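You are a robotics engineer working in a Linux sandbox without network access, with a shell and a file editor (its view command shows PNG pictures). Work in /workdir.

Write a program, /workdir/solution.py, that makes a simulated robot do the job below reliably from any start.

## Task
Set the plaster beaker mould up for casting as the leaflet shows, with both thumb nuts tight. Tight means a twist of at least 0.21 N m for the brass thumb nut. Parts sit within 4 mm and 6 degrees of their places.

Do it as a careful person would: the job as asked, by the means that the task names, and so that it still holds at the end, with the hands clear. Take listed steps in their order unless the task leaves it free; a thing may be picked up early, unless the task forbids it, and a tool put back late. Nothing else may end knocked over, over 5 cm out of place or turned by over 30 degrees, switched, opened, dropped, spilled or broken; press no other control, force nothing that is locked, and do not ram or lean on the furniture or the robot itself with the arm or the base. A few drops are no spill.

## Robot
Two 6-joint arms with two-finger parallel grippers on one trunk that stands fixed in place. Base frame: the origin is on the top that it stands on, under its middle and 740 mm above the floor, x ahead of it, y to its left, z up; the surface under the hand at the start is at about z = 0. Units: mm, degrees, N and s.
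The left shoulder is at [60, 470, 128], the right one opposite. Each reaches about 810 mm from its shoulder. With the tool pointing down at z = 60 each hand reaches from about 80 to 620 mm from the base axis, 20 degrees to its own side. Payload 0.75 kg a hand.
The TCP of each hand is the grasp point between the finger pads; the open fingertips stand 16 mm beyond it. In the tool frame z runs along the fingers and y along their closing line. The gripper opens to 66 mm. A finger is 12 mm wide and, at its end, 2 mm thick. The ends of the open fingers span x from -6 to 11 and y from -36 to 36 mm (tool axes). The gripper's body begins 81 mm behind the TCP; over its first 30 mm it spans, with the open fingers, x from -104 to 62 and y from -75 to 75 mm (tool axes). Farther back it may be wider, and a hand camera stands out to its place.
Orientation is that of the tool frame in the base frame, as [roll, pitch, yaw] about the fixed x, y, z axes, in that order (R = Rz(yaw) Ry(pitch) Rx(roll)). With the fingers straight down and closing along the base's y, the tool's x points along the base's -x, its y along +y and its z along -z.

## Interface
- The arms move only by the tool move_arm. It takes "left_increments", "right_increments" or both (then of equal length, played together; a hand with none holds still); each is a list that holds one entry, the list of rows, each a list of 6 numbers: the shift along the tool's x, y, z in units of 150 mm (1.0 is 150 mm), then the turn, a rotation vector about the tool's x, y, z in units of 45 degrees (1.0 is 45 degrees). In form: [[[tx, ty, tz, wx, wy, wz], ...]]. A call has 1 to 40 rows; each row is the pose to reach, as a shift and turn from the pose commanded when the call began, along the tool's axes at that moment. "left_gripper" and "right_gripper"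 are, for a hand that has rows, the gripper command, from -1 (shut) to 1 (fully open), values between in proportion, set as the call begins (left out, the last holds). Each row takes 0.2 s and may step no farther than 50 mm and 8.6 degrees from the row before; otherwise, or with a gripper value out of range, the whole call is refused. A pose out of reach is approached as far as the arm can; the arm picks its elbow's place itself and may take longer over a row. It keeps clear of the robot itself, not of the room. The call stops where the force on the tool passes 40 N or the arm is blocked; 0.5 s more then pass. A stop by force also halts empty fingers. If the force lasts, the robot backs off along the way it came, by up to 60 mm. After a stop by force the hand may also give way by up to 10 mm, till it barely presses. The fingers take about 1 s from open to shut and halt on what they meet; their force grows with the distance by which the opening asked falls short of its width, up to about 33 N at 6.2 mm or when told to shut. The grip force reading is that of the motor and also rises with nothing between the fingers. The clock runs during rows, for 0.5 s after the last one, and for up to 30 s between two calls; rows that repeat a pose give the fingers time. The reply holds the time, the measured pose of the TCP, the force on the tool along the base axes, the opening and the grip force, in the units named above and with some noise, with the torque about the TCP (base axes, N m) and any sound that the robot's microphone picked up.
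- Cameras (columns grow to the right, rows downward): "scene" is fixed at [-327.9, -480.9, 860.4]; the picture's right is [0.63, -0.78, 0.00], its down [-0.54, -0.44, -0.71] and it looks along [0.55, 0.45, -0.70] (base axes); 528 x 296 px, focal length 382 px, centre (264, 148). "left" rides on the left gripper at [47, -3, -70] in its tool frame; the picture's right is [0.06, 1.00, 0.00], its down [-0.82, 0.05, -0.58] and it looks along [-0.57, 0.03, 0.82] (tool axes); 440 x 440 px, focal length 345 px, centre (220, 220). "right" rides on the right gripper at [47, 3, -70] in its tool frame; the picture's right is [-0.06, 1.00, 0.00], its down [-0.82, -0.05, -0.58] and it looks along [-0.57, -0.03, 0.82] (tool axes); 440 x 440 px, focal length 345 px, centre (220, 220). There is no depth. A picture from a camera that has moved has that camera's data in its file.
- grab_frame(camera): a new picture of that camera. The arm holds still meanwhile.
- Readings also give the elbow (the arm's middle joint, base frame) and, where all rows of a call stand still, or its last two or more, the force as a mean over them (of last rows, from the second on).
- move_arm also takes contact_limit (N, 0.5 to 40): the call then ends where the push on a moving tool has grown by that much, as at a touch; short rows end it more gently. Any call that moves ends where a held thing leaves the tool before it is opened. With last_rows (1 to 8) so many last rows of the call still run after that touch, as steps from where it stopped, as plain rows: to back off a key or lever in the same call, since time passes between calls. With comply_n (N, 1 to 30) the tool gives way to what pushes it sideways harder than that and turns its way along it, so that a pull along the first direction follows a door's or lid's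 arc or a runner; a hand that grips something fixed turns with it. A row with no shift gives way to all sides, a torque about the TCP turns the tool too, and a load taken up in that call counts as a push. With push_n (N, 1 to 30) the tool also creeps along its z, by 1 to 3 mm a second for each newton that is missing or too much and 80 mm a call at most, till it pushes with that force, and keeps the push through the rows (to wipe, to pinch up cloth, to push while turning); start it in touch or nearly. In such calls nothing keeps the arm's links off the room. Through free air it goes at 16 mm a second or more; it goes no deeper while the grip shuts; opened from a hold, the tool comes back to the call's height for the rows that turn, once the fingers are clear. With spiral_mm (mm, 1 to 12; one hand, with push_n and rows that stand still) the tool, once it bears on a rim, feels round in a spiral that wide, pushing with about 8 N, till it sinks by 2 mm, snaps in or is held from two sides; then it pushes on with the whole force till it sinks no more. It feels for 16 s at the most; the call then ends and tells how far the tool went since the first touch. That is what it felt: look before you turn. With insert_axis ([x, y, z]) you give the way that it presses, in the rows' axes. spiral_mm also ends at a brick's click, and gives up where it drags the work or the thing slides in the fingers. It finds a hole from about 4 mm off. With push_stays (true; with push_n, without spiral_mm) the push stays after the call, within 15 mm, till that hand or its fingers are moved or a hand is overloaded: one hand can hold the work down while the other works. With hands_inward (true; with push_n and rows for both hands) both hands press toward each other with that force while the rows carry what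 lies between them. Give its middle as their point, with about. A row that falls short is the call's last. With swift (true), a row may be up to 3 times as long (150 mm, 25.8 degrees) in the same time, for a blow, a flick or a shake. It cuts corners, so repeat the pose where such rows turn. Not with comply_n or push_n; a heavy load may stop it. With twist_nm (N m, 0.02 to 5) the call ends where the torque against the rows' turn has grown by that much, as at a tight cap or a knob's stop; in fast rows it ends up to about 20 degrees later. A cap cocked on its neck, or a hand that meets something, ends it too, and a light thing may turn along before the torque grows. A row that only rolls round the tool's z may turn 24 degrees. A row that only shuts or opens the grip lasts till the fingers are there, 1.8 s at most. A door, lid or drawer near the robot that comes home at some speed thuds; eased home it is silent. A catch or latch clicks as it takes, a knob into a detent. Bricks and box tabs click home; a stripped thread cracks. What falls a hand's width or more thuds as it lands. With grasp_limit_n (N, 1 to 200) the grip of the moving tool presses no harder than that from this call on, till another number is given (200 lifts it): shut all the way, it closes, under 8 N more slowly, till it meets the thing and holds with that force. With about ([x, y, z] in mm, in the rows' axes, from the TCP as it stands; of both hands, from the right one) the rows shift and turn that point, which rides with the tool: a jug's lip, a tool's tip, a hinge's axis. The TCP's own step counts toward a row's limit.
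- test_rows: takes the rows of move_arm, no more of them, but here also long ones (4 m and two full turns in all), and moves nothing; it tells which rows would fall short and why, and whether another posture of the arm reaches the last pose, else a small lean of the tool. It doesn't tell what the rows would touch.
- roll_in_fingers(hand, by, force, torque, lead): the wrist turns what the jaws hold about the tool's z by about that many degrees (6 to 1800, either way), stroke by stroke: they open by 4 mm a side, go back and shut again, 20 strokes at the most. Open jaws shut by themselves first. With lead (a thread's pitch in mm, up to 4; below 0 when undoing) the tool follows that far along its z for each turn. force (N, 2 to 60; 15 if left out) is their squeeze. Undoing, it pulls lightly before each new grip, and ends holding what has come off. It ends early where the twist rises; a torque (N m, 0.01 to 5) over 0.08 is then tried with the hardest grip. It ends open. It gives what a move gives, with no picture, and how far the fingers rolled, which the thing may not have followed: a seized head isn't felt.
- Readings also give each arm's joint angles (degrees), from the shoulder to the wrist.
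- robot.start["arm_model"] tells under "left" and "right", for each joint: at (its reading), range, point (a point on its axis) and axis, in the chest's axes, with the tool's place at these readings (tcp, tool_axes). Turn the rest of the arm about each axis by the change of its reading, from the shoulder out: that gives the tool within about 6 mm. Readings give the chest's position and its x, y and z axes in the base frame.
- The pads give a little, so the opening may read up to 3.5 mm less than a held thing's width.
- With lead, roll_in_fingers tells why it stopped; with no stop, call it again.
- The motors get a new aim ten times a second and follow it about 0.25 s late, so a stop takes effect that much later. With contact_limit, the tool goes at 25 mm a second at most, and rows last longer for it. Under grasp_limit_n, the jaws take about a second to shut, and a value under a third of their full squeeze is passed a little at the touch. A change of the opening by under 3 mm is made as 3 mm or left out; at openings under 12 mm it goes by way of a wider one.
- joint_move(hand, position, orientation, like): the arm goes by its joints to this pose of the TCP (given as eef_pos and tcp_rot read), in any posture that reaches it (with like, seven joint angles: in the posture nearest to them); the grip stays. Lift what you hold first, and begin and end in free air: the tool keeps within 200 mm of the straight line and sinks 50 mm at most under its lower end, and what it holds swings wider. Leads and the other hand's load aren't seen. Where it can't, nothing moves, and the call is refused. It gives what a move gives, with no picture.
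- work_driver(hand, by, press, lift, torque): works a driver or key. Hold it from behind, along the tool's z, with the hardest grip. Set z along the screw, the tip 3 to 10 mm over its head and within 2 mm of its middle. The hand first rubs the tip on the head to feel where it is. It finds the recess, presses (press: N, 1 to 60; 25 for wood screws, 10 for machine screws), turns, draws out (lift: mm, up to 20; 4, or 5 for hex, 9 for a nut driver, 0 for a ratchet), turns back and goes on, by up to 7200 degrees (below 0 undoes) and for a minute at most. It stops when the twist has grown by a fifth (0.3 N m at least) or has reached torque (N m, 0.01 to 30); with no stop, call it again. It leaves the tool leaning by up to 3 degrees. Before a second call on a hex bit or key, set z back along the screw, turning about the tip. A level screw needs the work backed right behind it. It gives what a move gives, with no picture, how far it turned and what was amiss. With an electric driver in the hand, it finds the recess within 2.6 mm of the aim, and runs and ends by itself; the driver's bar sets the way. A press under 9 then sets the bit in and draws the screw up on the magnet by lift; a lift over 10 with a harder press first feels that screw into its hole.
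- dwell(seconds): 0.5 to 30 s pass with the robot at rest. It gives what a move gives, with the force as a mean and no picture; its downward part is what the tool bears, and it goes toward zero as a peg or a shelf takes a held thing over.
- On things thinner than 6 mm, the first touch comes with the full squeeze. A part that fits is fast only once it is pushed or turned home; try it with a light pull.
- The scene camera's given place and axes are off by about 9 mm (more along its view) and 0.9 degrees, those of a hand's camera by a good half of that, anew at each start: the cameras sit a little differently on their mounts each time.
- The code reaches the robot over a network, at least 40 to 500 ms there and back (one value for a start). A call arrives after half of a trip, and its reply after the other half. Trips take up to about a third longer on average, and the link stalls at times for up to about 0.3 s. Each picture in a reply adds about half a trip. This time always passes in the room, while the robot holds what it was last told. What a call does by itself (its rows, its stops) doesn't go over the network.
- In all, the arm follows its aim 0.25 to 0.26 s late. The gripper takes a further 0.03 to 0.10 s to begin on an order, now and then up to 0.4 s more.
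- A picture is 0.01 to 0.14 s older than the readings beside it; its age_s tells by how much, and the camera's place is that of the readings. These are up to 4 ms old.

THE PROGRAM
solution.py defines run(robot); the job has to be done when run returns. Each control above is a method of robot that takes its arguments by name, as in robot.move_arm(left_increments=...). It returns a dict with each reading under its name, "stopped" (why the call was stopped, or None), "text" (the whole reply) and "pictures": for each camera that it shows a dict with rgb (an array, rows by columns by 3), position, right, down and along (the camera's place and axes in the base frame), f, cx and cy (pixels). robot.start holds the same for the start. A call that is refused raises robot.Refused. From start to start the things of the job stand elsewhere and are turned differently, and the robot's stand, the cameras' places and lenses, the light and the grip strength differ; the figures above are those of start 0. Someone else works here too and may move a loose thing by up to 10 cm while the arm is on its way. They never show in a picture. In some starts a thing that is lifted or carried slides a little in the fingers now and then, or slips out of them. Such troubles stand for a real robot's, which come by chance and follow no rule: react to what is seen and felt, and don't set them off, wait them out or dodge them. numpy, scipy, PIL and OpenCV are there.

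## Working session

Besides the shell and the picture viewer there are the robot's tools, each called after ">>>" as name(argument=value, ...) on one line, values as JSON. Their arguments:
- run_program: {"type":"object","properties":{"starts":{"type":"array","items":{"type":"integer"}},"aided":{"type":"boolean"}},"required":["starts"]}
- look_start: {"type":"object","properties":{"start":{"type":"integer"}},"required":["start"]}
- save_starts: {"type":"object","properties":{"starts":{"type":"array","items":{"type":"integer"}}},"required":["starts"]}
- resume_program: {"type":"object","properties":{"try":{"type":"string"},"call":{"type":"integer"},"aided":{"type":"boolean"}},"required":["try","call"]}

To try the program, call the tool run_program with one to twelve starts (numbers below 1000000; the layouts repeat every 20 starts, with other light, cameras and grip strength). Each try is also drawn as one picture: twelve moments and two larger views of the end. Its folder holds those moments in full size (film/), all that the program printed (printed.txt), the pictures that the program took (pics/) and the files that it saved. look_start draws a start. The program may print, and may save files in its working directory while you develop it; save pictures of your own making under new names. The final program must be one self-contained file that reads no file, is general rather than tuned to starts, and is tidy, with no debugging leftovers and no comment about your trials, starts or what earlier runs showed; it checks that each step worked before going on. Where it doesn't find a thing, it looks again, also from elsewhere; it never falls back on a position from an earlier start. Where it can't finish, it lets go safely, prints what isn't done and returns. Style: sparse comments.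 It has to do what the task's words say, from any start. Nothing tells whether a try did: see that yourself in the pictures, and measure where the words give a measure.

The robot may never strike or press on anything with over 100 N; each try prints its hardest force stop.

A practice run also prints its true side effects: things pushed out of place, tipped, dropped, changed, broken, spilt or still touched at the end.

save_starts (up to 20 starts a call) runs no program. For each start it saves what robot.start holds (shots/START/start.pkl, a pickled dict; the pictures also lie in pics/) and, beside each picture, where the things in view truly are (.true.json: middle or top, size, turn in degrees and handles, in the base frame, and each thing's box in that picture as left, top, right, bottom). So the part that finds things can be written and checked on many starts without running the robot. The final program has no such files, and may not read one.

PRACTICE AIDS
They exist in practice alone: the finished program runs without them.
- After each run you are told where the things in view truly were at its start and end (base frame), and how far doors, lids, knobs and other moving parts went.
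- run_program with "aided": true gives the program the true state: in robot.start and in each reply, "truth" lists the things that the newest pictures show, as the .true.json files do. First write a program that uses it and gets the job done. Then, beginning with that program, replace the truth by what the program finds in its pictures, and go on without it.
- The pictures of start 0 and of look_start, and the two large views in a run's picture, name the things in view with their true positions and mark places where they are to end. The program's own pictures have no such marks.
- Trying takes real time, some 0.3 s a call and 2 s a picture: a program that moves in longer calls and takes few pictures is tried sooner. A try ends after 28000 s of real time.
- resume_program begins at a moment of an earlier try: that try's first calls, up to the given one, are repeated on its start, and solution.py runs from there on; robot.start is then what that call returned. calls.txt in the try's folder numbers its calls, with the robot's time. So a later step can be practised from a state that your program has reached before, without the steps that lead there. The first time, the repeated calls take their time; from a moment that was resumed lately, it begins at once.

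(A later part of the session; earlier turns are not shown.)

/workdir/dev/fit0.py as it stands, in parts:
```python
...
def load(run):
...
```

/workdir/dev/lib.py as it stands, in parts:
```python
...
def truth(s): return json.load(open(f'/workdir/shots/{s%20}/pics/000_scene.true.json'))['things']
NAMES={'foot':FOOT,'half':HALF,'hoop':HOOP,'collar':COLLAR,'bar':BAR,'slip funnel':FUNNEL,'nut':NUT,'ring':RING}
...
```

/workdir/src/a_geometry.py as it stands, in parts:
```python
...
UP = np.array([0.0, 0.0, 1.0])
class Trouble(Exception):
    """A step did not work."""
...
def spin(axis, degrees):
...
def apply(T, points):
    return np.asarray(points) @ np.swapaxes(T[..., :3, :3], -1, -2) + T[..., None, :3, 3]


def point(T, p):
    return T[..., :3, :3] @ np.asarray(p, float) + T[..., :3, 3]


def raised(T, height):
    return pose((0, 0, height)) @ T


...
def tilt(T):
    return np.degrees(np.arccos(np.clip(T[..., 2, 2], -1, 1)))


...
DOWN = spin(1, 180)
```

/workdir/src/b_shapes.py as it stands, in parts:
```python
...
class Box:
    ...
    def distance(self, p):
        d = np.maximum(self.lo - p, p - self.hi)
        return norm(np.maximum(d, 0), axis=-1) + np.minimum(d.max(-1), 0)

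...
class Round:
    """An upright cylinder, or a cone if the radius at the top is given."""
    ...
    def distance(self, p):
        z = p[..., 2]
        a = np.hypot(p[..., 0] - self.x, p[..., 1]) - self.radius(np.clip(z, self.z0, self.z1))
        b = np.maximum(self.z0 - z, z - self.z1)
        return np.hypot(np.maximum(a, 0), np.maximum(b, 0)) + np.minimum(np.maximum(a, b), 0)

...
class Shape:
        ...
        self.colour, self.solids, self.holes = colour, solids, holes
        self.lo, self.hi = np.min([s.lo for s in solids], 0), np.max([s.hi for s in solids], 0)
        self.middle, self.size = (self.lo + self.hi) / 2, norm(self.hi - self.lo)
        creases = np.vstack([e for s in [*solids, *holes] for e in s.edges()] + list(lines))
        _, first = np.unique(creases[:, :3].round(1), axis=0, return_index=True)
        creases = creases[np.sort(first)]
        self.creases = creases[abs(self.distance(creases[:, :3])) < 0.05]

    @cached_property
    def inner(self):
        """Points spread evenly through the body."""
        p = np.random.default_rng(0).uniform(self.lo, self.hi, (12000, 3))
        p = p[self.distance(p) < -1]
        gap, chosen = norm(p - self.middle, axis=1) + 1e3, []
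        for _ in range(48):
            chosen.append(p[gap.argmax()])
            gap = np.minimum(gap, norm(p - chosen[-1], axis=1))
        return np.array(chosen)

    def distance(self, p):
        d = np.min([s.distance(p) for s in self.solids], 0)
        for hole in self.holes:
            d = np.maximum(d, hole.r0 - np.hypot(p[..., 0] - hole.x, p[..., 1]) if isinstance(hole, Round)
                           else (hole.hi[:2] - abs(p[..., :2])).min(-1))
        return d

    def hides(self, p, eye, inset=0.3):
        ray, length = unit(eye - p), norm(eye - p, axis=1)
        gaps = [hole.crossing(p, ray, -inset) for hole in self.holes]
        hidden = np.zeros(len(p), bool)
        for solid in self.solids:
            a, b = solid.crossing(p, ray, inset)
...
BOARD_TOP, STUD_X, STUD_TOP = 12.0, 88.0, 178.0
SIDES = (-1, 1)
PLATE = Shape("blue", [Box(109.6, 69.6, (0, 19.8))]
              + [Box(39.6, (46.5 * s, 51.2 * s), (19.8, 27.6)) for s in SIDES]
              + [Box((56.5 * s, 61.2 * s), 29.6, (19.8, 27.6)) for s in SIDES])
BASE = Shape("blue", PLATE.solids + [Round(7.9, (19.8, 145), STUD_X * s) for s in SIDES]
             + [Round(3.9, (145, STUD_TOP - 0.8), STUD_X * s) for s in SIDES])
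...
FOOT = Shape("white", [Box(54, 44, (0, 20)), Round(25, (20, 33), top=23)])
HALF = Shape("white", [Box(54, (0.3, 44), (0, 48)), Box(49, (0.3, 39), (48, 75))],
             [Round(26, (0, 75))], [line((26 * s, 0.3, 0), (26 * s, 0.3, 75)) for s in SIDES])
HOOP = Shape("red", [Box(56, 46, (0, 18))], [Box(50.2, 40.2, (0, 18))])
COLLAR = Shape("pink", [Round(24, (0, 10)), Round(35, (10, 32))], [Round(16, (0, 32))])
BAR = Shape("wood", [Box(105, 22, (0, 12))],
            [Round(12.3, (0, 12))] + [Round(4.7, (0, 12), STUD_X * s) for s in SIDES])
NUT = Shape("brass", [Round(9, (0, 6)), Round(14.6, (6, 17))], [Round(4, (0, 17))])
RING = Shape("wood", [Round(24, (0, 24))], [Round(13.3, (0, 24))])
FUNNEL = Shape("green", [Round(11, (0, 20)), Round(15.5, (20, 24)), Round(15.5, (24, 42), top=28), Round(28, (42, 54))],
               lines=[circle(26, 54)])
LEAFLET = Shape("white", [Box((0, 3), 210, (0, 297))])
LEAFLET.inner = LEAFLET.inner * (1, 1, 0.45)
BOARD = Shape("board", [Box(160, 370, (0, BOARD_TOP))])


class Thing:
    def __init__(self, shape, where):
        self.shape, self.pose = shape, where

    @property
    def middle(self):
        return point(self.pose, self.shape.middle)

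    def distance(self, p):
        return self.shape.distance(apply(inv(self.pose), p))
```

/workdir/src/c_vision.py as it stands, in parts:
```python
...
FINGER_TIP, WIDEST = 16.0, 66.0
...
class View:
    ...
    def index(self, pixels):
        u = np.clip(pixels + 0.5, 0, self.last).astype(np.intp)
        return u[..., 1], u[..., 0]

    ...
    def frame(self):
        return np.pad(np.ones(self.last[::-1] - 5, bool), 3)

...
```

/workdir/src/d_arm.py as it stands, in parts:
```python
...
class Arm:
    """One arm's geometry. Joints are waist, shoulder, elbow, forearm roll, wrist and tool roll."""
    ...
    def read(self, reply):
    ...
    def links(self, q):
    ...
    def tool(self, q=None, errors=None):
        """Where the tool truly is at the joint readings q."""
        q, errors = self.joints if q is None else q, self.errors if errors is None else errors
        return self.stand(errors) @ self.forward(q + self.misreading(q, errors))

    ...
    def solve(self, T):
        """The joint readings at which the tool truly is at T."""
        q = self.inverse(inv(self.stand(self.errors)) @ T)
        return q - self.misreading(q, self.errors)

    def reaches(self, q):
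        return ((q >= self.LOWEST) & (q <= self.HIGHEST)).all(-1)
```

```bash
cd /workdir && cat src/f_bench.py dev/lib.py dev/rec.py
```

```text
# ---------------------------------------------------------------- finding things

CELL = 5.0
AREA_LOW, AREA_CELLS = np.array([-20.0, -620.0]), (130, 250)


def plan_view(views, colour, height):
    """Over a grid at that height, how far the views agree on the colour."""
    total, count = np.zeros((2, *AREA_CELLS[::-1]), np.float32)
    grid = np.array([[CELL, 0, AREA_LOW[0]], [0, CELL, AREA_LOW[1]], [0, 0, height], [0, 0, 1]])
    cells = np.indices(total.shape)
    for view in views:
        lens = np.array([[view.focal, 0, view.centre[0], 0], [0, view.focal, view.centre[1], 0], [0, 0, 1, 0]])
        H = lens @ inv(view.camera) @ grid
        shown, alike = (cv2.warpPerspective(np.float32(image), H, AREA_CELLS, flags=cv2.WARP_INVERSE_MAP)
                        for image in (view.free, view.colours[colour]))
        shown *= H[2, 0] * cells[1] + H[2, 1] * cells[0] + H[2, 2] > 20
        total, count = total + shown * alike, count + shown
    return (total + 0.1) / (count + 0.4)


def candidates(shape, views, rest, turns, most, others=()):
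    """The poses, as turns and shifts of the pose rest, at which the shape's colour shows best."""
    poses = spin(2, np.asarray(turns, float)) @ rest
    spots = np.rint(apply(poses, shape.inner) / (CELL, CELL, 8)).astype(int)
    rim = abs(spots[..., :2]).max()
    vacant = np.ones(AREA_CELLS[::-1], np.float32)
    for other in others:
        outline = (apply(other.pose, other.shape.inner)[:, :2] - AREA_LOW) / CELL
        cv2.fillConvexPoly(vacant, cv2.convexHull(np.int32(outline.round())), 0)
    layers = {z: np.pad(vacant * plan_view(views, shape.colour, 8 * z), rim, constant_values=0.25)
              for z in np.unique(spots[..., 2])}
    score = np.array([sum(layers[z][rim + y:, rim + x:][:AREA_CELLS[1], :AREA_CELLS[0]] for x, y, z in spot)
                      for spot in spots]) / len(shape.inner)
    found = []
    while len(found) < most and score.max() > 0.3:
        k, y, x = np.unravel_index(score.argmax(), score.shape)
        found.append((score[k, y, x], pose((*(AREA_LOW + CELL * np.array([x, y])), 0)) @ poses[k]))
        score[np.arange(k - 4, k + 5) % len(poses), max(y - 4, 0):y + 5, max(x - 4, 0):x + 5] = 0
    return found


def best_views(shape, views, T, screens, most=3):
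    def worth(view):
        near = norm(view.camera[:3, 3] - T[:3, 3])
        shown = view.free[view.index(view.pixels(apply(inv(view.camera) @ T, shape.inner)))].mean()
        return shown > 0.2 and shown * len(Fit(shape, [view], T, np.ones(6), screens).samples(2000)[0]) / near

    ranked = sorted(((worth(view), k) for k, view in enumerate(views)), reverse=True)[:most]
    return [views[k] for value, k in ranked if value > 0.3 * ranked[0][0]]


def search(shape, views, others, rests, turns, doubt, most=6):
    """The best fit of a shape that lies somewhere in the views, apart from the other things."""
    fits = []
    for rest in rests:
        found = candidates(shape, views, rest, turns, most, others)
        for score, T in found:
            chosen = score > 0.7 * found[0][0] and best_views(shape, views, T, others)
            if chosen:
                fits += [Fit(shape, chosen, T, doubt, others).explore(seed=seed).adjust() for seed in range(2)]
    return max(fits, key=lambda fit: fit.quality, default=None)


class Calibration:
    """Both arms' errors and the base's place, kept together in one Kalman filter."""

    VIEW_DOUBT = np.diag([0.4, 0.4, 0.5, 0.12, 0.12, 0.1]) ** 2

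    def __init__(self, arms):
        size = len(Arm.ERROR_SPREAD)
        self.slots = {arm.side: slice(size * k, size * k + size) for k, arm in enumerate(arms)}
        self.x = np.zeros(2 * size + 3)
        self.doubt = np.diag(np.square(2 * Arm.ERROR_SPREAD + [20, 20, 6]))
        for arm in arms:
            arm.errors = self.x[self.slots[arm.side]]

    def base(self, x=None):
        x = self.x if x is None else x
        return pose(x[..., -3:-1] @ np.eye(3)[:2] + BOARD_TOP * UP) @ spin(2, x[..., -1])

    def loosen(self, shift, turn):
        self.doubt[-3:, -3:] += np.diag([shift, shift, turn]) ** 2

    @staticmethod
    def slope(model, x):
        T = model(x + 0.01 * np.eye(len(x) + 1, len(x), -1))
        return between(T[0], T[1:]).T / 0.01

    def update(self, model, seen, certainty, noise):
        noise = noise + inv(certainty / 3 + 1e-4 * np.eye(6))
        x = self.x
        for _ in range(4):
            J = self.slope(model, x)
            gain = self.doubt @ J.T @ inv(J @ self.doubt @ J.T + noise)
            x = self.x + gain @ (between(model(x), seen) + J @ (x - self.x))
        self.x[:] = x
        self.doubt = self.doubt - gain @ J @ self.doubt
        self.doubt = (self.doubt + self.doubt.T) / 2

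    def see_fingers(self, views):
        arm, view = views[0].arm, copy(views[0])
        view.rgb, view.free = np.minimum(np.max([v.rgb for v in views], 0), 110), view.frame
        fits = [Fit(Fingers(view.width), [view], arm.tool(view.joints), [6, 6, 6, 0.5, 0.5, 0.5])
                .explore(9, 400, seed).adjust() for seed in range(4)]
        fit = max(fits, key=lambda f: f.support)
        if fit.support < 0.6:
            raise Trouble(f"the {arm.side} camera doesn't show its fingers")
        self.update(lambda x: inv(arm.mount(x[..., self.slots[arm.side]])), inv(view.camera) @ fit.pose,
                    fit.certainty, np.diag([0.1, 0.1, 0.1, 0.3, 0.3, 0.3]) ** 2)
        arm.balance = GROUND / np.median(np.vstack([v.rgb[v.free] for v in views]), 0)
        return fit

    def see_base(self, view, screens=()):
        def model(x):
            return inv(view.arm.camera(view.joints, x[..., self.slots[view.arm.side]])) @ self.base(x)

        J = self.slope(model, self.x)
        doubt = 2 * (J @ self.doubt @ J.T + self.VIEW_DOUBT)
        wide = np.trace(doubt) > 30
        fits = [Fit(BASE, [view], self.base(), doubt, screens).explore(10 if wide else 4, 400 if wide else 150, seed)
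                .adjust() for seed in range(4 if wide else 1)]
        fit = max(fits, key=lambda f: f.support)
        if fit.support < 0.5 or fit.count < 60:
            return None
        self.update(model, inv(view.camera) @ fit.pose, fit.certainty, self.VIEW_DOUBT)
        return fit


import glob,pickle,time,sys,json,os
os.environ.setdefault('OPENBLAS_NUM_THREADS','1')
for _f in sorted(glob.glob('/workdir/src/*.py')): exec(compile(open(_f).read(),_f,'exec'))
np.set_printoptions(suppress=True,linewidth=200,precision=2)
def draw(view,items,z=1.2,text='',crop=None):
    o=cv2.resize(np.ascontiguousarray(view.rgb[...,::-1].astype(np.uint8)),None,fx=z,fy=z,interpolation=cv2.INTER_CUBIC)
    for it in items:
        s=Sighting(view,it[0],it[1],2,it[2] if len(it)>2 else ())
        if not s.count: continue
        m,p,sc=s.misses(it[1])
        for u,g in zip(view.pixels(p),(abs(m)<sc)&(s.weight>.3)):
            cv2.circle(o,tuple(np.round(((u+.5)*z-.5)*8).astype(int)),7,(0,255,0) if g else (0,0,255),-1,cv2.LINE_AA,3)
    o=o[::-1,::-1].copy()
    cv2.putText(o,text,(3,14),0,0.45,(0,255,255),1)
    return o
def mont(ims,c=4,f='/workdir/v/a.png'):
    ims=list(ims);c=min(c,len(ims))
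    while len(ims)%c:ims.append(ims[0]*0)
    cv2.imwrite(f,np.vstack([np.hstack(ims[i:i+c]) for i in range(0,len(ims),c)]))
def oldviews(run,s):
    start=pickle.load(open(f'/workdir/shots/{s}/start.pkl','rb'));arms={h:Arm(h,start) for h in('left','right')};V=[]
    for r in pickle.load(open(f'/workdir/runs/{run}/log.pkl','rb'))[0]:
        a=arms[r['h']];a.read(r['read']);v=View(a,r['pictures'][r['h']]);v.tag=r['tag'];V.append(v)
    return arms,V
def trace(run):
    d=glob.glob(f'/workdir/runs/{run}')[0];L=pickle.load(open(d+'/trace.pkl','rb'))
    F={k:sorted(glob.glob(f'{d}/pics/*_{k}.png'),key=lambda f:int(os.path.basename(f).split('_')[0])) for k in('left','right','scene')}
    for name,kw,r in L:
        if isinstance(r,str): continue
        for k,p in (r.get('pictures') or {}).items(): p['file']=F[k].pop(0)
    assert not any(F.values())
    return L
def pic(p): return dict(p,rgb=cv2.imread(p['file'])[...,::-1])
def surveyed(run):
    L=trace(run);arms={h:Arm(h,L[0][2]) for h in('left','right')};V=[]
    tags={e[2]:e[0] for e in pickle.load(open(f'/workdir/runs/{run}/extra.pkl','rb'))}
    for i,(name,kw,r) in enumerate(L):
        if name=='grab_frame':
            v=View(arms[kw['camera']],pic(r['pictures'][kw['camera']]));v.tag=tags[i];V.append(v)
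        else: [a.read(r) for a in arms.values()]
    return arms,V
RUNS=[os.path.basename(d) for d in sorted(glob.glob('/workdir/runs/009_*')+glob.glob('/workdir/runs/012_*'),key=lambda d:int(d.split('start')[1]))]
def truth(s): return json.load(open(f'/workdir/shots/{s%20}/pics/000_scene.true.json'))['things']
NAMES={'foot':FOOT,'half':HALF,'hoop':HOOP,'collar':COLLAR,'bar':BAR,'slip funnel':FUNNEL,'nut':NUT,'ring':RING}
def kind(t): return next((k for k in NAMES if t['name'].endswith(k) or k=='foot' and 'foot' in t['name']),None)
def calibrated(r):
    cal=pickle.load(open('/tmp/cal.pkl','rb'));arms,V=surveyed(r);C=Calibration(list(arms.values()));C.x[:]=cal[r][0]
    for a,b in zip(arms.values(),cal[r][1]): a.balance=b
    tr=truth(int(r.split('start')[1]));tb=tr[0]
    W=pose((*tb['centre'][:2],12))@spin(2,tb['yaw']+180*round((C.x[-1]-tb['yaw'])/180))
    return arms,V,C,tr,C.base()@inv(W)
def crop(v,items,c,R,n=260,text='',show=True):
    p=point(inv(v.camera),c);u=v.pixels(p);z=n/(2*R*v.focal/p[2]);M=np.array([[-z,0,n/2+z*u[0]],[0,-z,n/2+z*u[1]]])
    o=cv2.warpAffine(np.ascontiguousarray(v.rgb[...,::-1].astype(np.uint8)),M,(n,n),flags=cv2.INTER_CUBIC)
    for sh,T in items if show else ():
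        T=inv(v.camera)@T;s=Sighting(v,sh,T,2)
        if not s.count: continue
        m,p,sc=s.misses(T)
        for u,g in zip(v.pixels(p),(abs(m)<sc)&(s.weight>.3)): cv2.circle(o,tuple(np.round(M@np.r_[u,1]*8).astype(int)),6,(0,255,0) if g else (0,0,255),-1,cv2.LINE_AA,3)
    cv2.putText(o,text,(3,14),0,0.45,(0,255,255),1);return o
def dims(make,d,groups,doubt=(1,1,1,.3,.3,.01),steps=(1,.5,.25)):
    d=np.array(d,float)
    def score(d):
        sh=make(*d);t=0
        for v,T in groups:
            f=Fit(sh,[v],T,doubt).adjust((4,2));P=inv(v.camera)@f.pose;s=Sighting(v,sh,P,3);m,_,sc=s.misses(P);t+=(s.weight/(1+(m/sc/.7)**2)).sum()/(s.count+1)
        return t/len(groups)
    b=b0=score(d)
    for st in steps:
        for i in list(range(len(d)))*2:
            for sg in (-1,1):
                e=d.copy();e[i]+=sg*st;c=score(e)
                if c>b+1e-4: b,d=c,e;break
    print(d,round(b0,3),round(b,3));return d


import pickle as _pk, time as _tm, traceback as _tb
class _Rec:
    def __init__(s,robot):
        s._r=robot;s.start=robot.start;s.Refused=robot.Refused;s.log=[('start',{},s._slim(robot.start))]
    def _slim(s,r):
        r=dict(r)
        if r.get('pictures'): r['pictures']={k:{a:b for a,b in p.items() if a!='rgb'} for k,p in r['pictures'].items()}
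        return r
    def __getattr__(s,name):
        f=getattr(s._r,name)
        def g(**kw):
            try: r=f(**kw)
            except s.Refused as e:
                s.log.append((name,kw,str(e)));raise
            s.log.append((name,kw,s._slim(r)));return r
        return g
    def save(s): _pk.dump(s.log,open('trace.pkl','wb'))
```

```bash
cd /workdir && cat dev/t_survey.py dev/cal.py dev/find.py; ls runs runs/012* | head -60
```

```text
def survey_joints(h):
    s=-1 if h.side=='left' else 1
    out=[]
    for az,r,z,lean in [(0,200,300,-18),(35,200,300,-18),(70,200,300,-18),(70,380,290,-10),(48,380,290,-10),(25,350,290,-14)]:
        T=pose((h.shoulder[0],h.shoulder[1],0))@spin(2,az*s)@pose((r,0,z))@spin(1,-lean)@DOWN
        out.append(h.inverse(T))
    return out
def run(robot):
    robot=_Rec(robot);extra=[]
    try:
        L,R=Hand(robot,'left'),Hand(robot,'right');L.other,R.other=R,L
        truth=robot.start['truth'];truth=truth['things'] if isinstance(truth,dict) else truth
        def note(h,tag,q=None): extra.append((tag,h.side,len(robot.log),h.joints.copy(),h.inverse(h.aim),q))
        for h in (L,R):
            q=survey_joints(h)[0];pass
            up=q.copy();up[0]=h.joints[0];up[5]=h.joints[5];h.swing(up);h.swing(q);note(h,'pre');h.take_aim();note(h,'aim')
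        for h in (L,R):
            for q in survey_joints(h):
                h.swing(q);note(h,'survey',q);h.look()
            b=[t for r in robot.log if not isinstance(r[2],str) for t in (r[2].get('truth') or []) if 'clamp base' in t['name']][0]
            c=np.array([*b['centre'][:2],60.]);az=np.degrees(np.arctan2(*(c-h.shoulder)[1::-1]))
            for roll,want in ((-135,25),(-50,10),(50,10),(135,25)):
                best=None
                for lean,sw,d in product(range(-10,50,5),range(-30,31,10),(300,330,360)):
                    T=spin(2,az)@spin(1,-lean)@spin(0,sw)@DOWN@spin(2,roll);C=T@h.mount()
                    T[:3,3]=c-C[:3,:3]@unit(np.array([0,-.12,1]))*d-C[:3,3];q=h.inverse(T)
                    if h.reaches(q) and q[2]>35 and T[2,3]>(290 if T[0,3]>400 else 250) and T[0,3]>170:
                        cost=abs(lean-want)+.4*abs(sw)+(d-300)*.2
                        if best is None or cost<best[0]:best=cost,q
                if best is None: print('none',h.side,roll);continue
                h.swing(best[1]);note(h,'base',best[1]);h.look()
            if h is R:
                h.swing(survey_joints(h)[0]);tip=(0,0,10);out=[]
                for r,z in ((450,110),(520,190)):
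                  for kind in 'AB':
                    T=pose((h.shoulder[0],h.shoulder[1],0))@pose((r,0,z))@DOWN@spin(2,40)
                    err=lambda T=T:point(T,tip)-point(h.tool(),tip)
                    h.swing(h.solve(pose((-30,20 if r>500 else -20,0))@raised(T,30)));n=len(robot.log)
                    if kind=='A':
                        h.slide(raised(T,10));h.slide(T,8);e0=err();h.trim(T,tip,.5)
                    else:
                        h.slide(raised(T,20));h.slide(raised(T,10),8);e0=err()
                        for k in range(8):
                            e=err()
                            if norm(e[:2])<.5 and e[2]>-3:break
                            s=np.sign(e[1]);t=np.radians(h.joints[0]+s*.15-h.inverse(h.aim)[0])*r+e[1]
                            t=s*max(s*t,.7*abs(e[1]))*(abs(e[1])>.3)
                            h.play([pose((.7*e[0],t,np.clip(e[2]/2,-3,-1)))@h.aim])
                    e1=err();n=len(robot.log)-n;h.play([raised(h.aim,-2.5),raised(h.aim,-5)]);out.append(np.r_[e0,e1,err(),n,between(T,h.tool())[3:]])
                _pk.dump(out,open('trim.pkl','wb'))
            h.swing(survey_joints(h)[0])
    except Exception: _tb.print_exc()
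    finally:
        robot.save();_pk.dump(extra,open('extra.pkl','wb'))
TRIM=True
exec(open('/workdir/dev/lib.py').read())
out={}
for r in RUNS:
    t=time.time();arms,V=surveyed(r);S=[v for v in V if v.tag=='survey'];B=[v for v in V if v.tag=='base'];tb=truth(int(r.split('start')[1]))[0]
    C=Calibration(list(arms.values()))
    f=[C.see_fingers([v for v in S if v.arm is a]).support for a in arms.values()]
    sc,T=candidates(PLATE,S,pose(BOARD_TOP*UP),np.arange(0,180,4),1)[0];C.x[-3:]=*T[:2,3],heading(T)
    err=lambda:np.r_[C.x[-3:-1]-tb['centre'][:2],(C.x[-1]-tb['yaw']+90)%180-90]
    e0=err();F=[C.see_base(v) for v in B+S]
    print(r,np.array(f),round(float(sc),2),e0,' '.join('%d'%(100*f.support) if f else '-' for f in F),err(),round(time.time()-t))
    out[r]=(C.x,[a.balance for a in arms.values()])
print(np.sqrt(np.diag(C.doubt)));pickle.dump(out,open('/tmp/cal.pkl','wb'))
exec(open('/workdir/dev/lib.py').read())
I=[]
for r in RUNS:
    arms,V,C,tr,G=calibrated(r);things=[Thing(BASE,C.base())];t0=time.time();o=[]
    f=search(LEAFLET,V,things,[spin(1,27)],range(-20,21,2),[20,20,.5,.3,.5,3],3);things.append(Thing(LEAFLET,f.pose))
    t=[t for t in tr if 'leaflet' in t['name']][0];o.append('leaf %d %s'%(100*f.quality,((inv(G)@f.pose)[:3,3]-t['centre']+(96,0,133)).round()))
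    for k,turns in (('foot',180),('half',360),('half',360),('collar',1),('bar',180),('hoop',180),('slip funnel',1),('ring',1),('nut',1),('nut',1),('nut',1),('half',360)):
        sh=NAMES[k];f=search(sh,V,things,[pose(BOARD_TOP*UP)],np.arange(0,turns,5),[5,5,4,6,6,5] if k!='nut' else [5,5,4,20,20,1])
        if len(o)>10: o.append('| %d'%(100*f.quality if f else 0));continue
        if not f: o.append(k+' none');continue
        th=Thing(sh,f.pose);m=point(inv(G),th.middle);t=min((t for t in tr if kind(t)==k),key=lambda t:norm(t['centre']-m));e=norm(t['centre']-m)
        if f.quality>.4: things.append(th)
        o.append('%s %d e%.0f t%.0f'%(k[:3],100*f.quality,e,tilt(f.pose)-t['tilt']))
        if k!='ring' and (e>7 or f.quality<.55 or abs(tilt(f.pose)-t['tilt'])>8): I+=[crop(v[0],[(sh,f.pose)],th.middle,sh.size*.6,200,r[9:]+k) for v in f.views[:2]]
    print(r[9:],', '.join(o),round(time.time()-t0))
if I: mont(I[:40],8)
runs:
003_start0
004_start0
005_start0
006_start0
006_start3
007_start0
007_start1
007_start2
008_start0
009_start0
009_start1
009_start2
010_start4
011_start4
012_start10
012_start11
012_start3
012_start5
012_start6
012_start7
012_start8
012_start9

runs/012_start10:
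calls.txt
extra.pkl
film
film.png
pics
printed.txt
solution.py
trace.pkl
trim.pkl

runs/012_start11:
calls.txt
extra.pkl
film
film.png
pics
printed.txt
solution.py
trace.pkl
trim.pkl

runs/012_start3:
calls.txt
extra.pkl
film
film.png
pics
printed.txt
solution.py
trace.pkl
trim.pkl

runs/012_start5:
calls.txt
extra.pkl
```

```bash
cd /workdir && python3 - <<'E'
import json
for s in (0,7):
    d=json.load(open(f'shots/{s}/pics/000_scene.true.json'))
    print({k:v for k,v in d.items() if k!='things'})
    for t in d['things']: print(t)
E
ls start0/pics v shots/0 shots/0/pics; cat dev/mont.py; ls /tmp/cal.pkl
```

```text
{'time_s': 0.0}
{'name': 'mould clamp base', 'centre': [325.0, 25.0, 101.0], 'size': [220.0, 140.0, 178.0], 'yaw': -90.0, 'tilt': 0, 'foot_top_z': [12.0, 190.0], 'box': [230, 91, 315, 180]}
{'name': 'plaster foot block', 'centre': [410.0, 315.0, 29.0], 'size': [109.0, 89.0, 33.0], 'yaw': -90.0, 'tilt': 0, 'foot_top_z': [12.0, 45.0], 'box': [201, 83, 241, 111]}
{'name': 'plaster mould half', 'centre': [269.0, 316.0, 50.0], 'size': [108.0, 44.0, 75.0], 'yaw': -22.0, 'tilt': 0, 'foot_top_z': [12.0, 87.0], 'box': [172, 95, 210, 129]}
{'name': 'plaster mould half', 'centre': [133.0, 261.0, 45.0], 'size': [108.0, 44.0, 75.0], 'yaw': -57.0, 'tilt': 9, 'foot_top_z': [0.0, 89.0], 'box': [148, 130, 192, 156]}
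{'name': 'mould hoop', 'centre': [389.0, -351.0, 20.0], 'size': [112.0, 92.0, 18.0], 'yaw': 28.0, 'tilt': 10, 'foot_top_z': [0.0, 40.0], 'box': [380, 175, 412, 220]}
{'name': 'plaster pouring collar', 'centre': [382.0, 199.0, 28.0], 'size': [70.0, 67.0, 32.0], 'yaw': -144.0, 'tilt': 0, 'foot_top_z': [12.0, 44.0], 'box': [230, 103, 246, 122]}
{'name': 'wooden clamp bar', 'centre': [167.0, -244.0, 18.0], 'size': [210.0, 44.0, 12.0], 'yaw': -21.0, 'tilt': 0, 'foot_top_z': [12.0, 24.0], 'box': [278, 207, 357, 259]}
{'name': 'slip funnel', 'centre': [443.0, -2.0, 39.0], 'size': [56.0, 53.0, 54.0], 'yaw': -104.0, 'tilt': 0, 'foot_top_z': [12.0, 66.0], 'box': [293, 114, 312, 135]}
{'name': 'brass thumb nut', 'centre': [272.0, -133.0, 21.0], 'size': [30.0, 30.0, 17.0], 'yaw': -13.0, 'tilt': 0, 'foot_top_z': [12.0, 29.0], 'box': [300, 178, 311, 189]}
{'name': 'brass thumb nut', 'centre': [354.0, -227.0, 21.0], 'size': [30.0, 30.0, 17.0], 'yaw': -152.0, 'tilt': 0, 'foot_top_z': [12.0, 29.0], 'box': [345, 176, 356, 187]}
{'name': 'mould board', 'centre': [325.0, 25.0, 6.0], 'size': [740.0, 320.0, 12.0], 'yaw': -90.0, 'tilt': 0, 'foot_top_z': [0.0, 12.0], 'box': [152, 81, 403, 258]}
{'name': 'wooden funnel ring', 'centre': [415.0, -150.0, 24.0], 'size': [48.0, 46.0, 24.0], 'yaw': -90.0, 'tilt': 0, 'foot_top_z': [12.0, 36.0], 'box': [329, 148, 346, 165]}
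{'name': 'mould leaflet', 'centre': [591.0, 320.0, 133.0], 'size': [420.0, 193.0, 265.0], 'yaw': -90.0, 'tilt': 0, 'foot_top_z': [0.0, 265.0], 'box': [196, 0, 315, 113]}
{'time_s': 0.0}
{'name': 'mould clamp base', 'centre': [356.0, 55.0, 101.0], 'size': [220.0, 140.0, 178.0], 'yaw': 171.0, 'tilt': 0, 'foot_top_z': [12.0, 190.0], 'box': [236, 121, 292, 176]}
{'name': 'plaster foot block', 'centre': [410.0, 315.0, 29.0], 'size': [109.0, 89.0, 33.0], 'yaw': -90.0, 'tilt': 0, 'foot_top_z': [12.0, 45.0], 'box': [223, 109, 250, 131]}
{'name': 'plaster mould half', 'centre': [302.0, 315.0, 50.0], 'size': [108.0, 44.0, 75.0], 'yaw': -90.0, 'tilt': 0, 'foot_top_z': [12.0, 87.0], 'box': [209, 114, 230, 140]}
{'name': 'plaster mould half', 'centre': [151.0, 268.0, 47.0], 'size': [108.0, 44.0, 75.0], 'yaw': 16.0, 'tilt': 11, 'foot_top_z': [0.0, 95.0], 'box': [190, 135, 212, 163]}
{'name': 'mould hoop', 'centre': [416.0, -253.0, 21.0], 'size': [112.0, 92.0, 18.0], 'yaw': -99.0, 'tilt': 0, 'foot_top_z': [12.0, 30.0], 'box': [319, 173, 339, 200]}
{'name': 'plaster pouring collar', 'centre': [345.0, 200.0, 28.0], 'size': [70.0, 67.0, 32.0], 'yaw': -12.0, 'tilt': 0, 'foot_top_z': [12.0, 44.0], 'box': [234, 130, 249, 144]}
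{'name': 'wooden clamp bar', 'centre': [219.0, -261.0, 18.0], 'size': [210.0, 44.0, 12.0], 'yaw': 101.0, 'tilt': 0, 'foot_top_z': [12.0, 24.0], 'box': [269, 198, 317, 227]}
{'name': 'slip funnel', 'centre': [399.0, -76.0, 39.0], 'size': [56.0, 53.0, 54.0], 'yaw': -176.0, 'tilt': 0, 'foot_top_z': [12.0, 66.0], 'box': [285, 154, 297, 169]}
{'name': 'brass thumb nut', 'centre': [342.0, -78.0, 21.0], 'size': [30.0, 30.0, 17.0], 'yaw': -87.0, 'tilt': 0, 'foot_top_z': [12.0, 29.0], 'box': [279, 169, 286, 176]}
{'name': 'brass thumb nut', 'centre': [370.0, -356.0, 13.0], 'size': [30.0, 30.0, 17.0], 'yaw': 87.0, 'tilt': 46, 'foot_top_z': [-4.0, 30.0], 'box': [331, 205, 338, 212]}
{'name': 'wooden funnel ring', 'centre': [415.0, -150.0, 24.0], 'size': [48.0, 46.0, 24.0], 'yaw': -90.0, 'tilt': 0, 'foot_top_z': [12.0, 36.0]}
{'name': 'mould board', 'centre': [325.0, 25.0, 6.0], 'size': [740.0, 320.0, 12.0], 'yaw': -90.0, 'tilt': 0, 'foot_top_z': [0.0, 12.0], 'box': [188, 107, 348, 238]}
{'name': 'mould leaflet', 'centre': [593.0, 306.0, 133.0], 'size': [420.0, 193.0, 265.0], 'yaw': -90.0, 'tilt': 0, 'foot_top_z': [0.0, 265.0], 'box': [224, 42, 305, 135]}
shots/0:
pics
start.pkl

shots/0/pics:
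000_left.json
000_left.png
000_left.true.json
000_right.json
000_right.png
000_right.true.json
000_scene.json
000_scene.png
000_scene.true.json

start0/pics:
000_left.json
000_left.png
000_right.json
000_right.png
000_scene.json
000_scene.png

v:
a.png
all0.png
all10.png
b.png
import sys,cv2,numpy as np,glob,argparse,os
ap=argparse.ArgumentParser();ap.add_argument('files',nargs='+');ap.add_argument('-o',default='v/a.png');ap.add_argument('-c',type=int,default=4);ap.add_argument('-s',type=float,default=1);ap.add_argument('-r',action='store_true');ap.add_argument('-g',type=float,default=1);ap.add_argument('-x',type=int,nargs=4)
a=ap.parse_args()
ims=[]
for f in a.files:
    im=cv2.imread(f)
    if a.x: im=im[a.x[1]:a.x[3],a.x[0]:a.x[2]]
    if a.r: im=im[::-1,::-1]
    if a.g!=1: im=(255*(im/255.)**a.g).astype(np.uint8)
    im=cv2.resize(im,None,fx=a.s,fy=a.s,interpolation=cv2.INTER_CUBIC if a.s>=1 else cv2.INTER_AREA)
    cv2.putText(im,os.path.basename(f)[:-4],(3,14),0,0.45,(0,255,255),1);ims.append(im)
H=max(i.shape[0] for i in ims);W=max(i.shape[1] for i in ims)
ims=[np.pad(i,((0,H-i.shape[0]),(0,W-i.shape[1]),(0,0))) for i in ims]
c=min(a.c,len(ims))
while len(ims)%c: ims.append(ims[0]*0)
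cv2.imwrite(a.o,np.vstack([np.hstack(ims[i:i+c]) for i in range(0,len(ims),c)]))
/tmp/cal.pkl
```

View /workdir/start0/pics/000_scene.png

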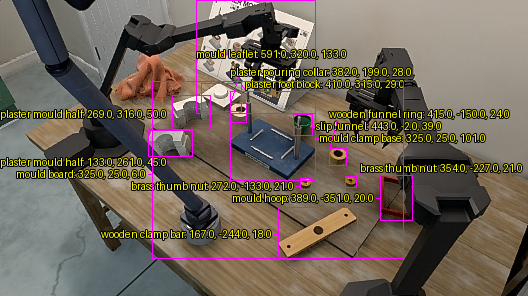

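```bash
cd /workdir && python3 - <<'E'
import re
s=open('src/b_shapes.py').read()
s=s.replace('BOARD = Shape("board", [Box(160, 370, (0, BOARD_TOP))])\n','TRUNK = Shape(None, [Round(70, (0, 900))])\nCOLUMN = Shape(None, [Round(75, (0, 170))])\n')
s=s[:s.index('class Thing')]+'''class Thing:
    """A shape at a pose. It rides with a frame: the bench, the base or a tool."""

    def __init__(self, shape, where, frame=pose):
        self.shape = shape
        self.put(where, frame)

    def put(self, where, frame=pose):
        self.frame, self.local = frame, inv(frame()) @ where

    @property
    def pose(self):
        return self.frame() @ self.local

    @property
    def middle(self):
        return point(self.pose, self.shape.middle)


'''
s=s.replace('''    @cached_property
    def inner(self):
        """Points spread evenly through the body."""
        p = np.random.default_rng(0).uniform(self.lo, self.hi, (12000, 3))
        p = p[self.distance(p) < -1]
        gap, chosen = norm(p - self.middle, axis=1) + 1e3, []
        for _ in range(48):
            chosen.append(p[gap.argmax()])
            gap = np.minimum(gap, norm(p - chosen[-1], axis=1))
        return np.array(chosen)
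''','''    @cached_property
    def inner(self):
        p = np.random.default_rng(0).uniform(self.lo, self.hi, (12000, 3))
        return self.spread(p[self.distance(p) < -1], 48)

    @cached_property
    def outer(self):
        return self.spread(self.creases[:, :3], 90)

    def spread(self, p, count):
        gap, chosen = norm(p - self.middle, axis=1) + 1e3, []
        for _ in range(count):
            chosen.append(p[gap.argmax()])
            gap = np.minimum(gap, norm(p - chosen[-1], axis=1))
        return np.array(chosen)
''')
open('src/b_shapes.py','w').write(s)
s=open('src/c_vision.py').read()
s=re.sub(r' +"board":.*\n','',s)
open('src/c_vision.py','w').write(s)
E
cat > src/g_plan.py <<'E'
# ---------------------------------------------------------------- parts

class Kind:
    """How a part is handled.

    A pinch is the part's point between the fingertips and the tool's heading there. Entry is the height above its
    seat from which it is guided by its neighbours.
    """

    def __init__(self, shape, symmetry, pinches, width, opening, entry, squeeze=200, pad=(2.7, 0, 11)):
        self.shape, self.width, self.opening, self.entry, self.squeeze = shape, width, opening, entry, squeeze
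        self.twins = spin(2, np.arange(symmetry) * 360 / symmetry)
        self.turns = np.arange(0, 360 / symmetry, 5) if symmetry <= 2 else np.zeros(1)
        options = list(product(pinches, range(-36, 37, 6)))
        self.grips = np.array([pose(at) @ spin(2, turn) @ DOWN @ spin(1, lean) @ inv(pose(pad))
                               for (*at, turn), lean in options])
        self.costs = np.array([(lean / 12) ** 2 + (point(spin(2, -turn), at)[0] / 20) ** 2
                               for (*at, turn), lean in options])


KINDS = {
    "foot block": Kind(FOOT, 2, [(0, 0, 27, turn) for turn in range(0, 180, 10)], 49, 66, 8),
    "half": Kind(HALF, 1, [(0, 32.2, 61, turn) for turn in (0, 180)], 14, 34, 13),
    "hoop": Kind(HOOP, 2, [(x, 43.1, 15, turn) for x in (-20, 0, 20) for turn in (0, 180)]
                 + [(53.1, y, 15, turn) for y in (-24, 0, 24) for turn in (90, 270)], 6, 22, 27),
    "collar": Kind(COLLAR, 24, [(0, 24.7, 23, turn) for turn in (0, 180)], 20, 36, 10),
    "bar": Kind(BAR, 2, [(x, 0, 7.5, 0) for x in range(-45, 46, 15)], 44, 60, 32),
    "nut": Kind(NUT, 24, [(0, 0, 11.5, 0)], 29, 44, 20, pad=(0, 0, 9)),
    "funnel": Kind(FUNNEL, 24, [(0, 0, 46, 0)], 56, 66, 20, squeeze=10),
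}


class Part(Thing):
    def __init__(self, name, where):
        self.name, self.kind = name, KINDS[name]
        super().__init__(self.kind.shape, where)


# ---------------------------------------------------------------- planning

def gripper_balls(width):
    """Balls that fill the gripper, as rows of centre (tool frame) and radius."""
    balls = []
    for back in (1, 4, 8, 14, 22, 32, 44, 58, 74):
        flare = min(back, 52)
        radius = 1 + 0.17 * flare
        balls += [(x, side * (width / 2 + 0.09 * flare + radius), FINGER_TIP - back, radius + 0.03 * flare)
                  for x in np.linspace(radius - 2.3 - 0.36 * flare, 7.8 + 0.3 * flare - radius, 3) for side in SIDES]
    balls += [(x, y, -87, 21) for x in (-10, 10) for y in range(-60, 61, 20)]
    balls += [(x, 0, -81, 19) for x in (36, 50)]
    balls += [(x, y, z, 22) for x in (-90, -66) for y in (-11, 11) for z in (-99, -122)]
    return np.array(balls + [(0, 0, z, 45) for z in (-125, -160, -200)])


class Room:
    """The things on the bench, and the ways among them."""

    FAR = 40.0

    def __init__(self, hands):
        self.hands, self.level = hands, []
        self.fixtures = [Thing(TRUNK, pose())] + [Thing(COLUMN, pose(hand.shoulder * (1, 1, 0))) for hand in hands]
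        self.things = []

    def besides(self, *things):
        return [thing for thing in self.things if thing not in things]

    def gap(self, points, radii, things):
        """The least distance, up to FAR, from each set of balls to the things."""
        radii = np.broadcast_to(radii, points.shape[:-1])
        gaps = np.full(radii.shape, self.FAR)
        for thing in things + self.fixtures:
            p = apply(inv(thing.pose), points)
            near = np.maximum(thing.shape.lo - p, p - thing.shape.hi).max(-1) - radii < gaps
            if near.any():
                gaps[near] = np.minimum(gaps[near], thing.shape.distance(p[near]) - radii[near])
        return gaps.min(-1)

    def tool_gap(self, T, width, things):
        balls = gripper_balls(width)
        points = apply(T, balls[:, :3])
        above = points[..., 2] - balls[:, 3] - BOARD_TOP
        return np.minimum(self.gap(points, balls[:, 3], things), above[..., balls[:, 2] < -10].min(-1))

    def arm_gap(self, hand, q):
        """The room around the forearm, the gripper and what it holds, at the joints q."""
        things, T = self.besides(hand.held), hand.tool(q)
        gaps = [self.tool_gap(T, hand.width if hand.held else WIDEST, things),
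                self.gap(np.linspace(*hand.links(q)[:2], 8, axis=-2), 35, things)]
        if hand.held:
            gaps.append(self.gap(apply(T @ hand.held.local, hand.held.shape.outer), 3, things))
        return np.min(gaps, 0)

    def route(self, hand, q):
        """The lowest way to the joints q that has room: up, across and down."""
        ends, ways = hand.tool(np.array([hand.joints, q])), []
        hang = apply(hand.held.local, hand.held.shape.outer)[:, 2].max() if hand.held else 70
        lowest = 60 + hang if norm(ends[0, :2, 3] - ends[1, :2, 3]) > 50 else 0
        for height in np.arange(max(lowest, ends[:, 2, 3].min()), 420, 15):
            up, down = (hand.hoist(T, height) for T in ends)
            if len(up) and len(down):
                room = min(self.arm_gap(hand, np.linspace(up[-1], down[-1], 40)).min(),
                           20 + 3 * self.arm_gap(hand, np.vstack([up[1:], down[1:], up[-1]])).min())
                ways.append((min(room, 20) - height / 100, room, up[1:], down[::-1]))
                if room >= 20:
                    break
        _, room, up, down = max(ways, key=lambda way: way[0], default=[0] * 4)
        if room < 5:
            raise Trouble("there is no free way")
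        return up, down

    def effort(self, hand, part, where, rise, grips):
        """What it costs to hold the part at that pose, by twin and grip; infinite where it can't be done."""
        T = where @ part.kind.twins[:, None] @ grips
        q, high = hand.solve(T), hand.solve(raised(T, rise))
        able = hand.reaches(q, 3) & hand.reaches(high, 3)
        costs = np.full(able.shape, np.inf)
        if able.any():
            heights = np.array([0, 15, 35, 60, 90, 125])
            gaps = self.tool_gap(pose(heights[:, None, None] * UP) @ T[able], part.kind.opening, self.besides(part))
            gap = np.minimum(gaps[0] + 1.5, gaps[1:].min(0))
            costs[able] = np.where(gap > 1, 30 / np.maximum(gap, 1), np.inf) + hand.strain(high[able]) \
                + (tilt(T[able] @ DOWN) / 25) ** 2 + (5 * T[able][:, 2, 1]) ** 2
        return costs

    def placing(self, hand, part, goal, grips):
        """The effort of seating the part."""
        drop = HOOP_DROP if part.shape is HOOP else 0
        return self.effort(hand, part, raised(goal, drop), part.kind.entry + HOVER - drop, grips)

    def spots(self, part):
        """Free places on the level board, the roomiest first."""
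        hull = cv2.convexHull(np.float32(self.level))
        grid = product(*(np.arange(lo, hi, 25) for lo, hi in zip(hull.min(0)[0], hull.max(0)[0])))
        inside = [(x, y, BOARD_TOP) for x, y in grid if cv2.pointPolygonTest(hull, (float(x), float(y)), True) > 10]
        poses = pose(np.reshape(inside, (-1, 1, 3))) @ spin(2, part.kind.turns[::6]) @ pose(part.shape.middle * (-1, -1, 0))
        poses = poses.reshape(-1, 4, 4)
        gaps = self.gap(apply(poses, np.vstack([part.shape.outer, part.shape.middle])), 0, self.besides(part))
        return poses[gaps > 12], gaps[gaps > 12]

    def plan(self, part, goal):
        """The hand, the twin and the grip to take the part with, and a spot to put it down at first if need be."""
        kind = part.kind
        takes = [self.effort(hand, part, part.pose, 30, kind.grips) + kind.costs for hand in self.hands]
        seats = [self.placing(hand, part, goal, kind.grips).min(0) for hand in self.hands]
        plans = [(take + seat, hand, None) for hand, take, seat in zip(self.hands, takes, seats)]
        if min(costs.min() for costs, _, _ in plans) > np.min(takes) + np.min(seats + kind.costs) + RELAY_COST:
            spots, gaps = self.spots(part)
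            needed = [hand.shoulder for hand, take, seat in zip(self.hands, takes, seats)
                      if take.min() <= np.min(takes) or (seat + kind.costs).min() <= np.min(seats + kind.costs)]
            reach = norm(spots[:, None, :2, 3] - np.array(needed)[:, :2], axis=2)
            for k in np.argsort(abs(reach - 400).max(1) - 3 * gaps)[:40]:
                there = [self.effort(hand, part, spots[k], 30, kind.grips).min(0) for hand in self.hands]
                rest = np.min(np.add(there, seats) + kind.costs) + RELAY_COST + 60 / gaps[k]
                plans += [(take + put + rest, hand, spots[k]) for hand, take, put in zip(self.hands, takes, there)]
        costs, hand, spot = min(plans, key=lambda plan: plan[0].min())
        if np.isinf(costs.min()):
            raise Trouble(f"no grip takes the {part.name} to its place")
        twin, grip = np.unravel_index(costs.argmin(), costs.shape)
        self.cost = costs.min()
        return hand, kind.twins[twin] @ kind.grips[grip], spot


HOVER, HOOP_DROP, RELAY_COST = 12, 19, 12


E
python3 - <<'E'
s=open('/workdir/src/d_arm.py').read()
s=s[:s.index('    def reaches')]+'''    def reaches(self, q, spare=0):
        return ((q >= self.LOWEST + spare) & (q <= self.HIGHEST - spare)).all(-1)

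    def strain(self, q):
        """Grows as the joints near their ends."""
        return (np.maximum(0, 2 - np.minimum(q - self.LOWEST, self.HIGHEST - q) / 10) ** 2).sum(-1)

    def bearing(self, place):
        return spin(2, np.degrees(np.arctan2(*(place - self.shoulder)[1::-1])))

    def leaning(self, T):
        """The joints for the pose T, leant as little as its reach asks, or None."""
        leans = np.array(sorted(range(-40, 61, 2), key=abs))
        pivot = pose(point(T, (0, 0, 20))) @ self.bearing(T[:3, 3])
        q = self.solve(pivot @ spin(1, -leans) @ inv(pivot) @ T)
        return next(iter(q[self.reaches(q, np.where(leans, 0, -3)[:, None])]), None)

    def hoist(self, T, height):
        """The joints along a straight rise from T to that height; empty if out of reach."""
        rise = max(0, height - T[2, 3])
        path = [self.leaning(raised(T, z)) for z in np.linspace(0, rise, int(np.ceil(rise / 10 - 0.1)) + 1)]
        return np.array([] if any(q is None for q in path) else path)


'''
open('/workdir/src/d_arm.py','w').write(s)
E
cat > dev/plan.py <<'E'
exec(open('/workdir/dev/lib.py').read())
NM={'foot':'foot block','slip funnel':'funnel'}
def room_of(s):
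    start=pickle.load(open(f'/workdir/shots/{s}/start.pkl','rb'));H=[Arm(h,start) for h in('left','right')]
    for h in H:h.held=None
    R=Room(H);tr=truth(s);bd=[t for t in tr if 'board' in t['name']][0]['centre'];P=[]
    for t in tr:
        c=np.array(t['centre']);k=kind(t)
        if 'clamp base' in t['name']: B=Thing(BASE,pose((*c[:2],12))@spin(2,t['yaw']));R.things.append(B);R.level+=list(apply(B.pose,PLATE.inner)[:,:2])
        elif 'leaflet' in t['name']: R.things.append(Thing(LEAFLET,pose(c-(96,0,133))@spin(1,27)))
        elif k:
            d=c[:2]-bd[:2];o=abs(d)-(160,370);i=o.argmax();out=np.zeros(3);out[i]=np.sign(d[i])
            T=pose(c,np.cross(UP,out)*t['tilt'])@spin(2,t['yaw'])@pose(-NAMES[k].middle)
            th=Thing(RING,T) if k=='ring' else Part(NM.get(k,k),T);R.things.append(th)
            if k!='ring':P.append(th)
            if t['tilt']<3 and T[2,3]>8:R.level.append(c[:2])
    return R,B,P
STEPS=[('foot block',pose((0,0,20))),('half',pose((0,0,40))),('half',pose((0,0,40),(0,0,180))),('hoop',pose((0,0,88))),('collar',pose((0,0,105))),('bar',pose((0,0,146))),('nut',pose((88,0,158))),('nut',pose((-88,0,158))),('funnel',pose((0,0,138)))]
if __name__=='__main__':
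  for s in range(20):
    R,B,P=room_of(s);o=[];t0=time.time()
    for n,g in STEPS:
        p=next((p for p in P if p.name==n),None)
        if p is None: o.append('--');continue
        P.remove(p);txt=''
        try:
            for _ in range(3):
                h,G,spot=R.plan(p,B.pose@g);txt+='%s%d'%(h.side[0].upper(),round(tilt(G@DOWN)))
                if spot is None:break
                txt+='(%d,%d)'%tuple(spot[:2,3]);p.put(spot)
            txt+=':%d'%R.cost
        except Trouble: txt+='FAIL'
        o.append(n[:3]+' '+txt);p.put(B.pose@g)
    print(s,' '.join(o),'%ds'%(time.time()-t0))
E
python3 dev/plan.py
```

```text
0 foo L0:2 hal L6:2 hal L0:5 hoo R0:11 col L0:3 bar R12:6 nut R0:7 nut R36:20 fun L12:6 9s
1 foo L0:2 hal L6:2 hal L0:4 hoo R0:9 col L0:3 bar R6:4 nut R0:6 nut R24:12 fun R12:3 2s
2 foo L0:2 hal L6:2 hal L0:4 hoo R18:20 col L0:3 bar L24:14 nut L12:11 nut R18:9 fun L30:11 2s
3 foo L6:3 hal L0(280,100)R12:6 hal L6:5 hoo R0:9 col L12:5 bar R6:3 nut R0:6 nut R24:12 fun R6:3 2s
4 foo L0:2 hal L6:2 hal L6:5 hoo R6:13 col L0:3 bar R30:16 nut L18:18 nut R18:9 fun R24:9 5s
5 foo L0:2 hal L6:2 hal L0:4 hoo R0(256,9)L0:9 col L0:3 bar L18:12 nut L12:7 nut R0(256,9)L0:6 fun R0(256,9)L0:1 22s
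6 foo L0:2 hal L6:2 hal L0:4 hoo R0:10 col L0:3 bar R12:6 nut R0:6 nut R36:20 fun R18:5 8s
7 foo L0:2 hal L6:2 hal L0:4 hoo R6:14 col L0:3 bar R0(244,-86)L6:4 nut R18:12 nut R36:18 fun R24:10 5s
8 foo L0:2 hal L6:2 hal L0:4 hoo R6:13 col L0:3 bar R12:7 nut L12:9 nut R30(473,62)L6:7 fun R24:7 8s
9 foo L0:2 hal L6:2 hal L0:4 hoo R12:18 col R24:12 bar R24:13 nut L18:13 nut R0(255,-38)L0:6 fun R30:14 9s
10 foo L0:2 hal L6:2 hal L0:4 hoo R12:18 col L0:3 bar R24:13 nut L30:17 nut R12:7 fun L30:11 2s
11 foo L0:2 hal L6:2 hal L0:5 hoo R0:10 col L0:3 bar R12(262,-100)L30:26 nut R18:9 nut R12:8 fun R24:9 7s
12 foo L0:2 hal L6:2 hal L0:4 hoo R0:9 col L0:3 bar R6:4 nut L0:6 nut R0:6 fun R6:2 2s
13 foo L0:2 hal L6:2 hal L6:5 hoo R0:10 col L0:3 bar R12:6 nut R18:11 nut R0:6 fun R12:4 2s
14 foo L6:3 hal L18:8 hal L6:7 hoo R0:9 col L12:5 bar R12:5 nut R6:8 nut R30:16 fun R12:4 1s
15 foo L0:2 hal L6:2 hal L0:4 hoo R0(316,-23)L0:9 col L24:11 bar R0(291,2)L0:3 nut L30:21 nut R0(291,2)L6:7 fun R0(291,2)L0:1 34s
16 foo L0:2 hal L6:2 hal L6:9 hoo R0:10 col L0:3 bar R18:8 nut L24:14 nut R6:6 fun R18:5 2s
17 foo L0:2 hal L6:2 hal L0:4 hoo R6:13 col L0:3 bar R18:7 nut L18:14 nut R18(218,125)L0:6 fun R24:8 8s
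18 foo L0:2 hal L6:2 -- hoo R6:2 col L0:2 bar R12:6 nut L18:13 nut R36:20 fun L12:4 7s
19 foo L0:2 hal L6:2 hal L0:4 hoo R0:10 col L0:3 bar L30:16 nut R18:9 nut R12:8 fun R12:4 5s
```

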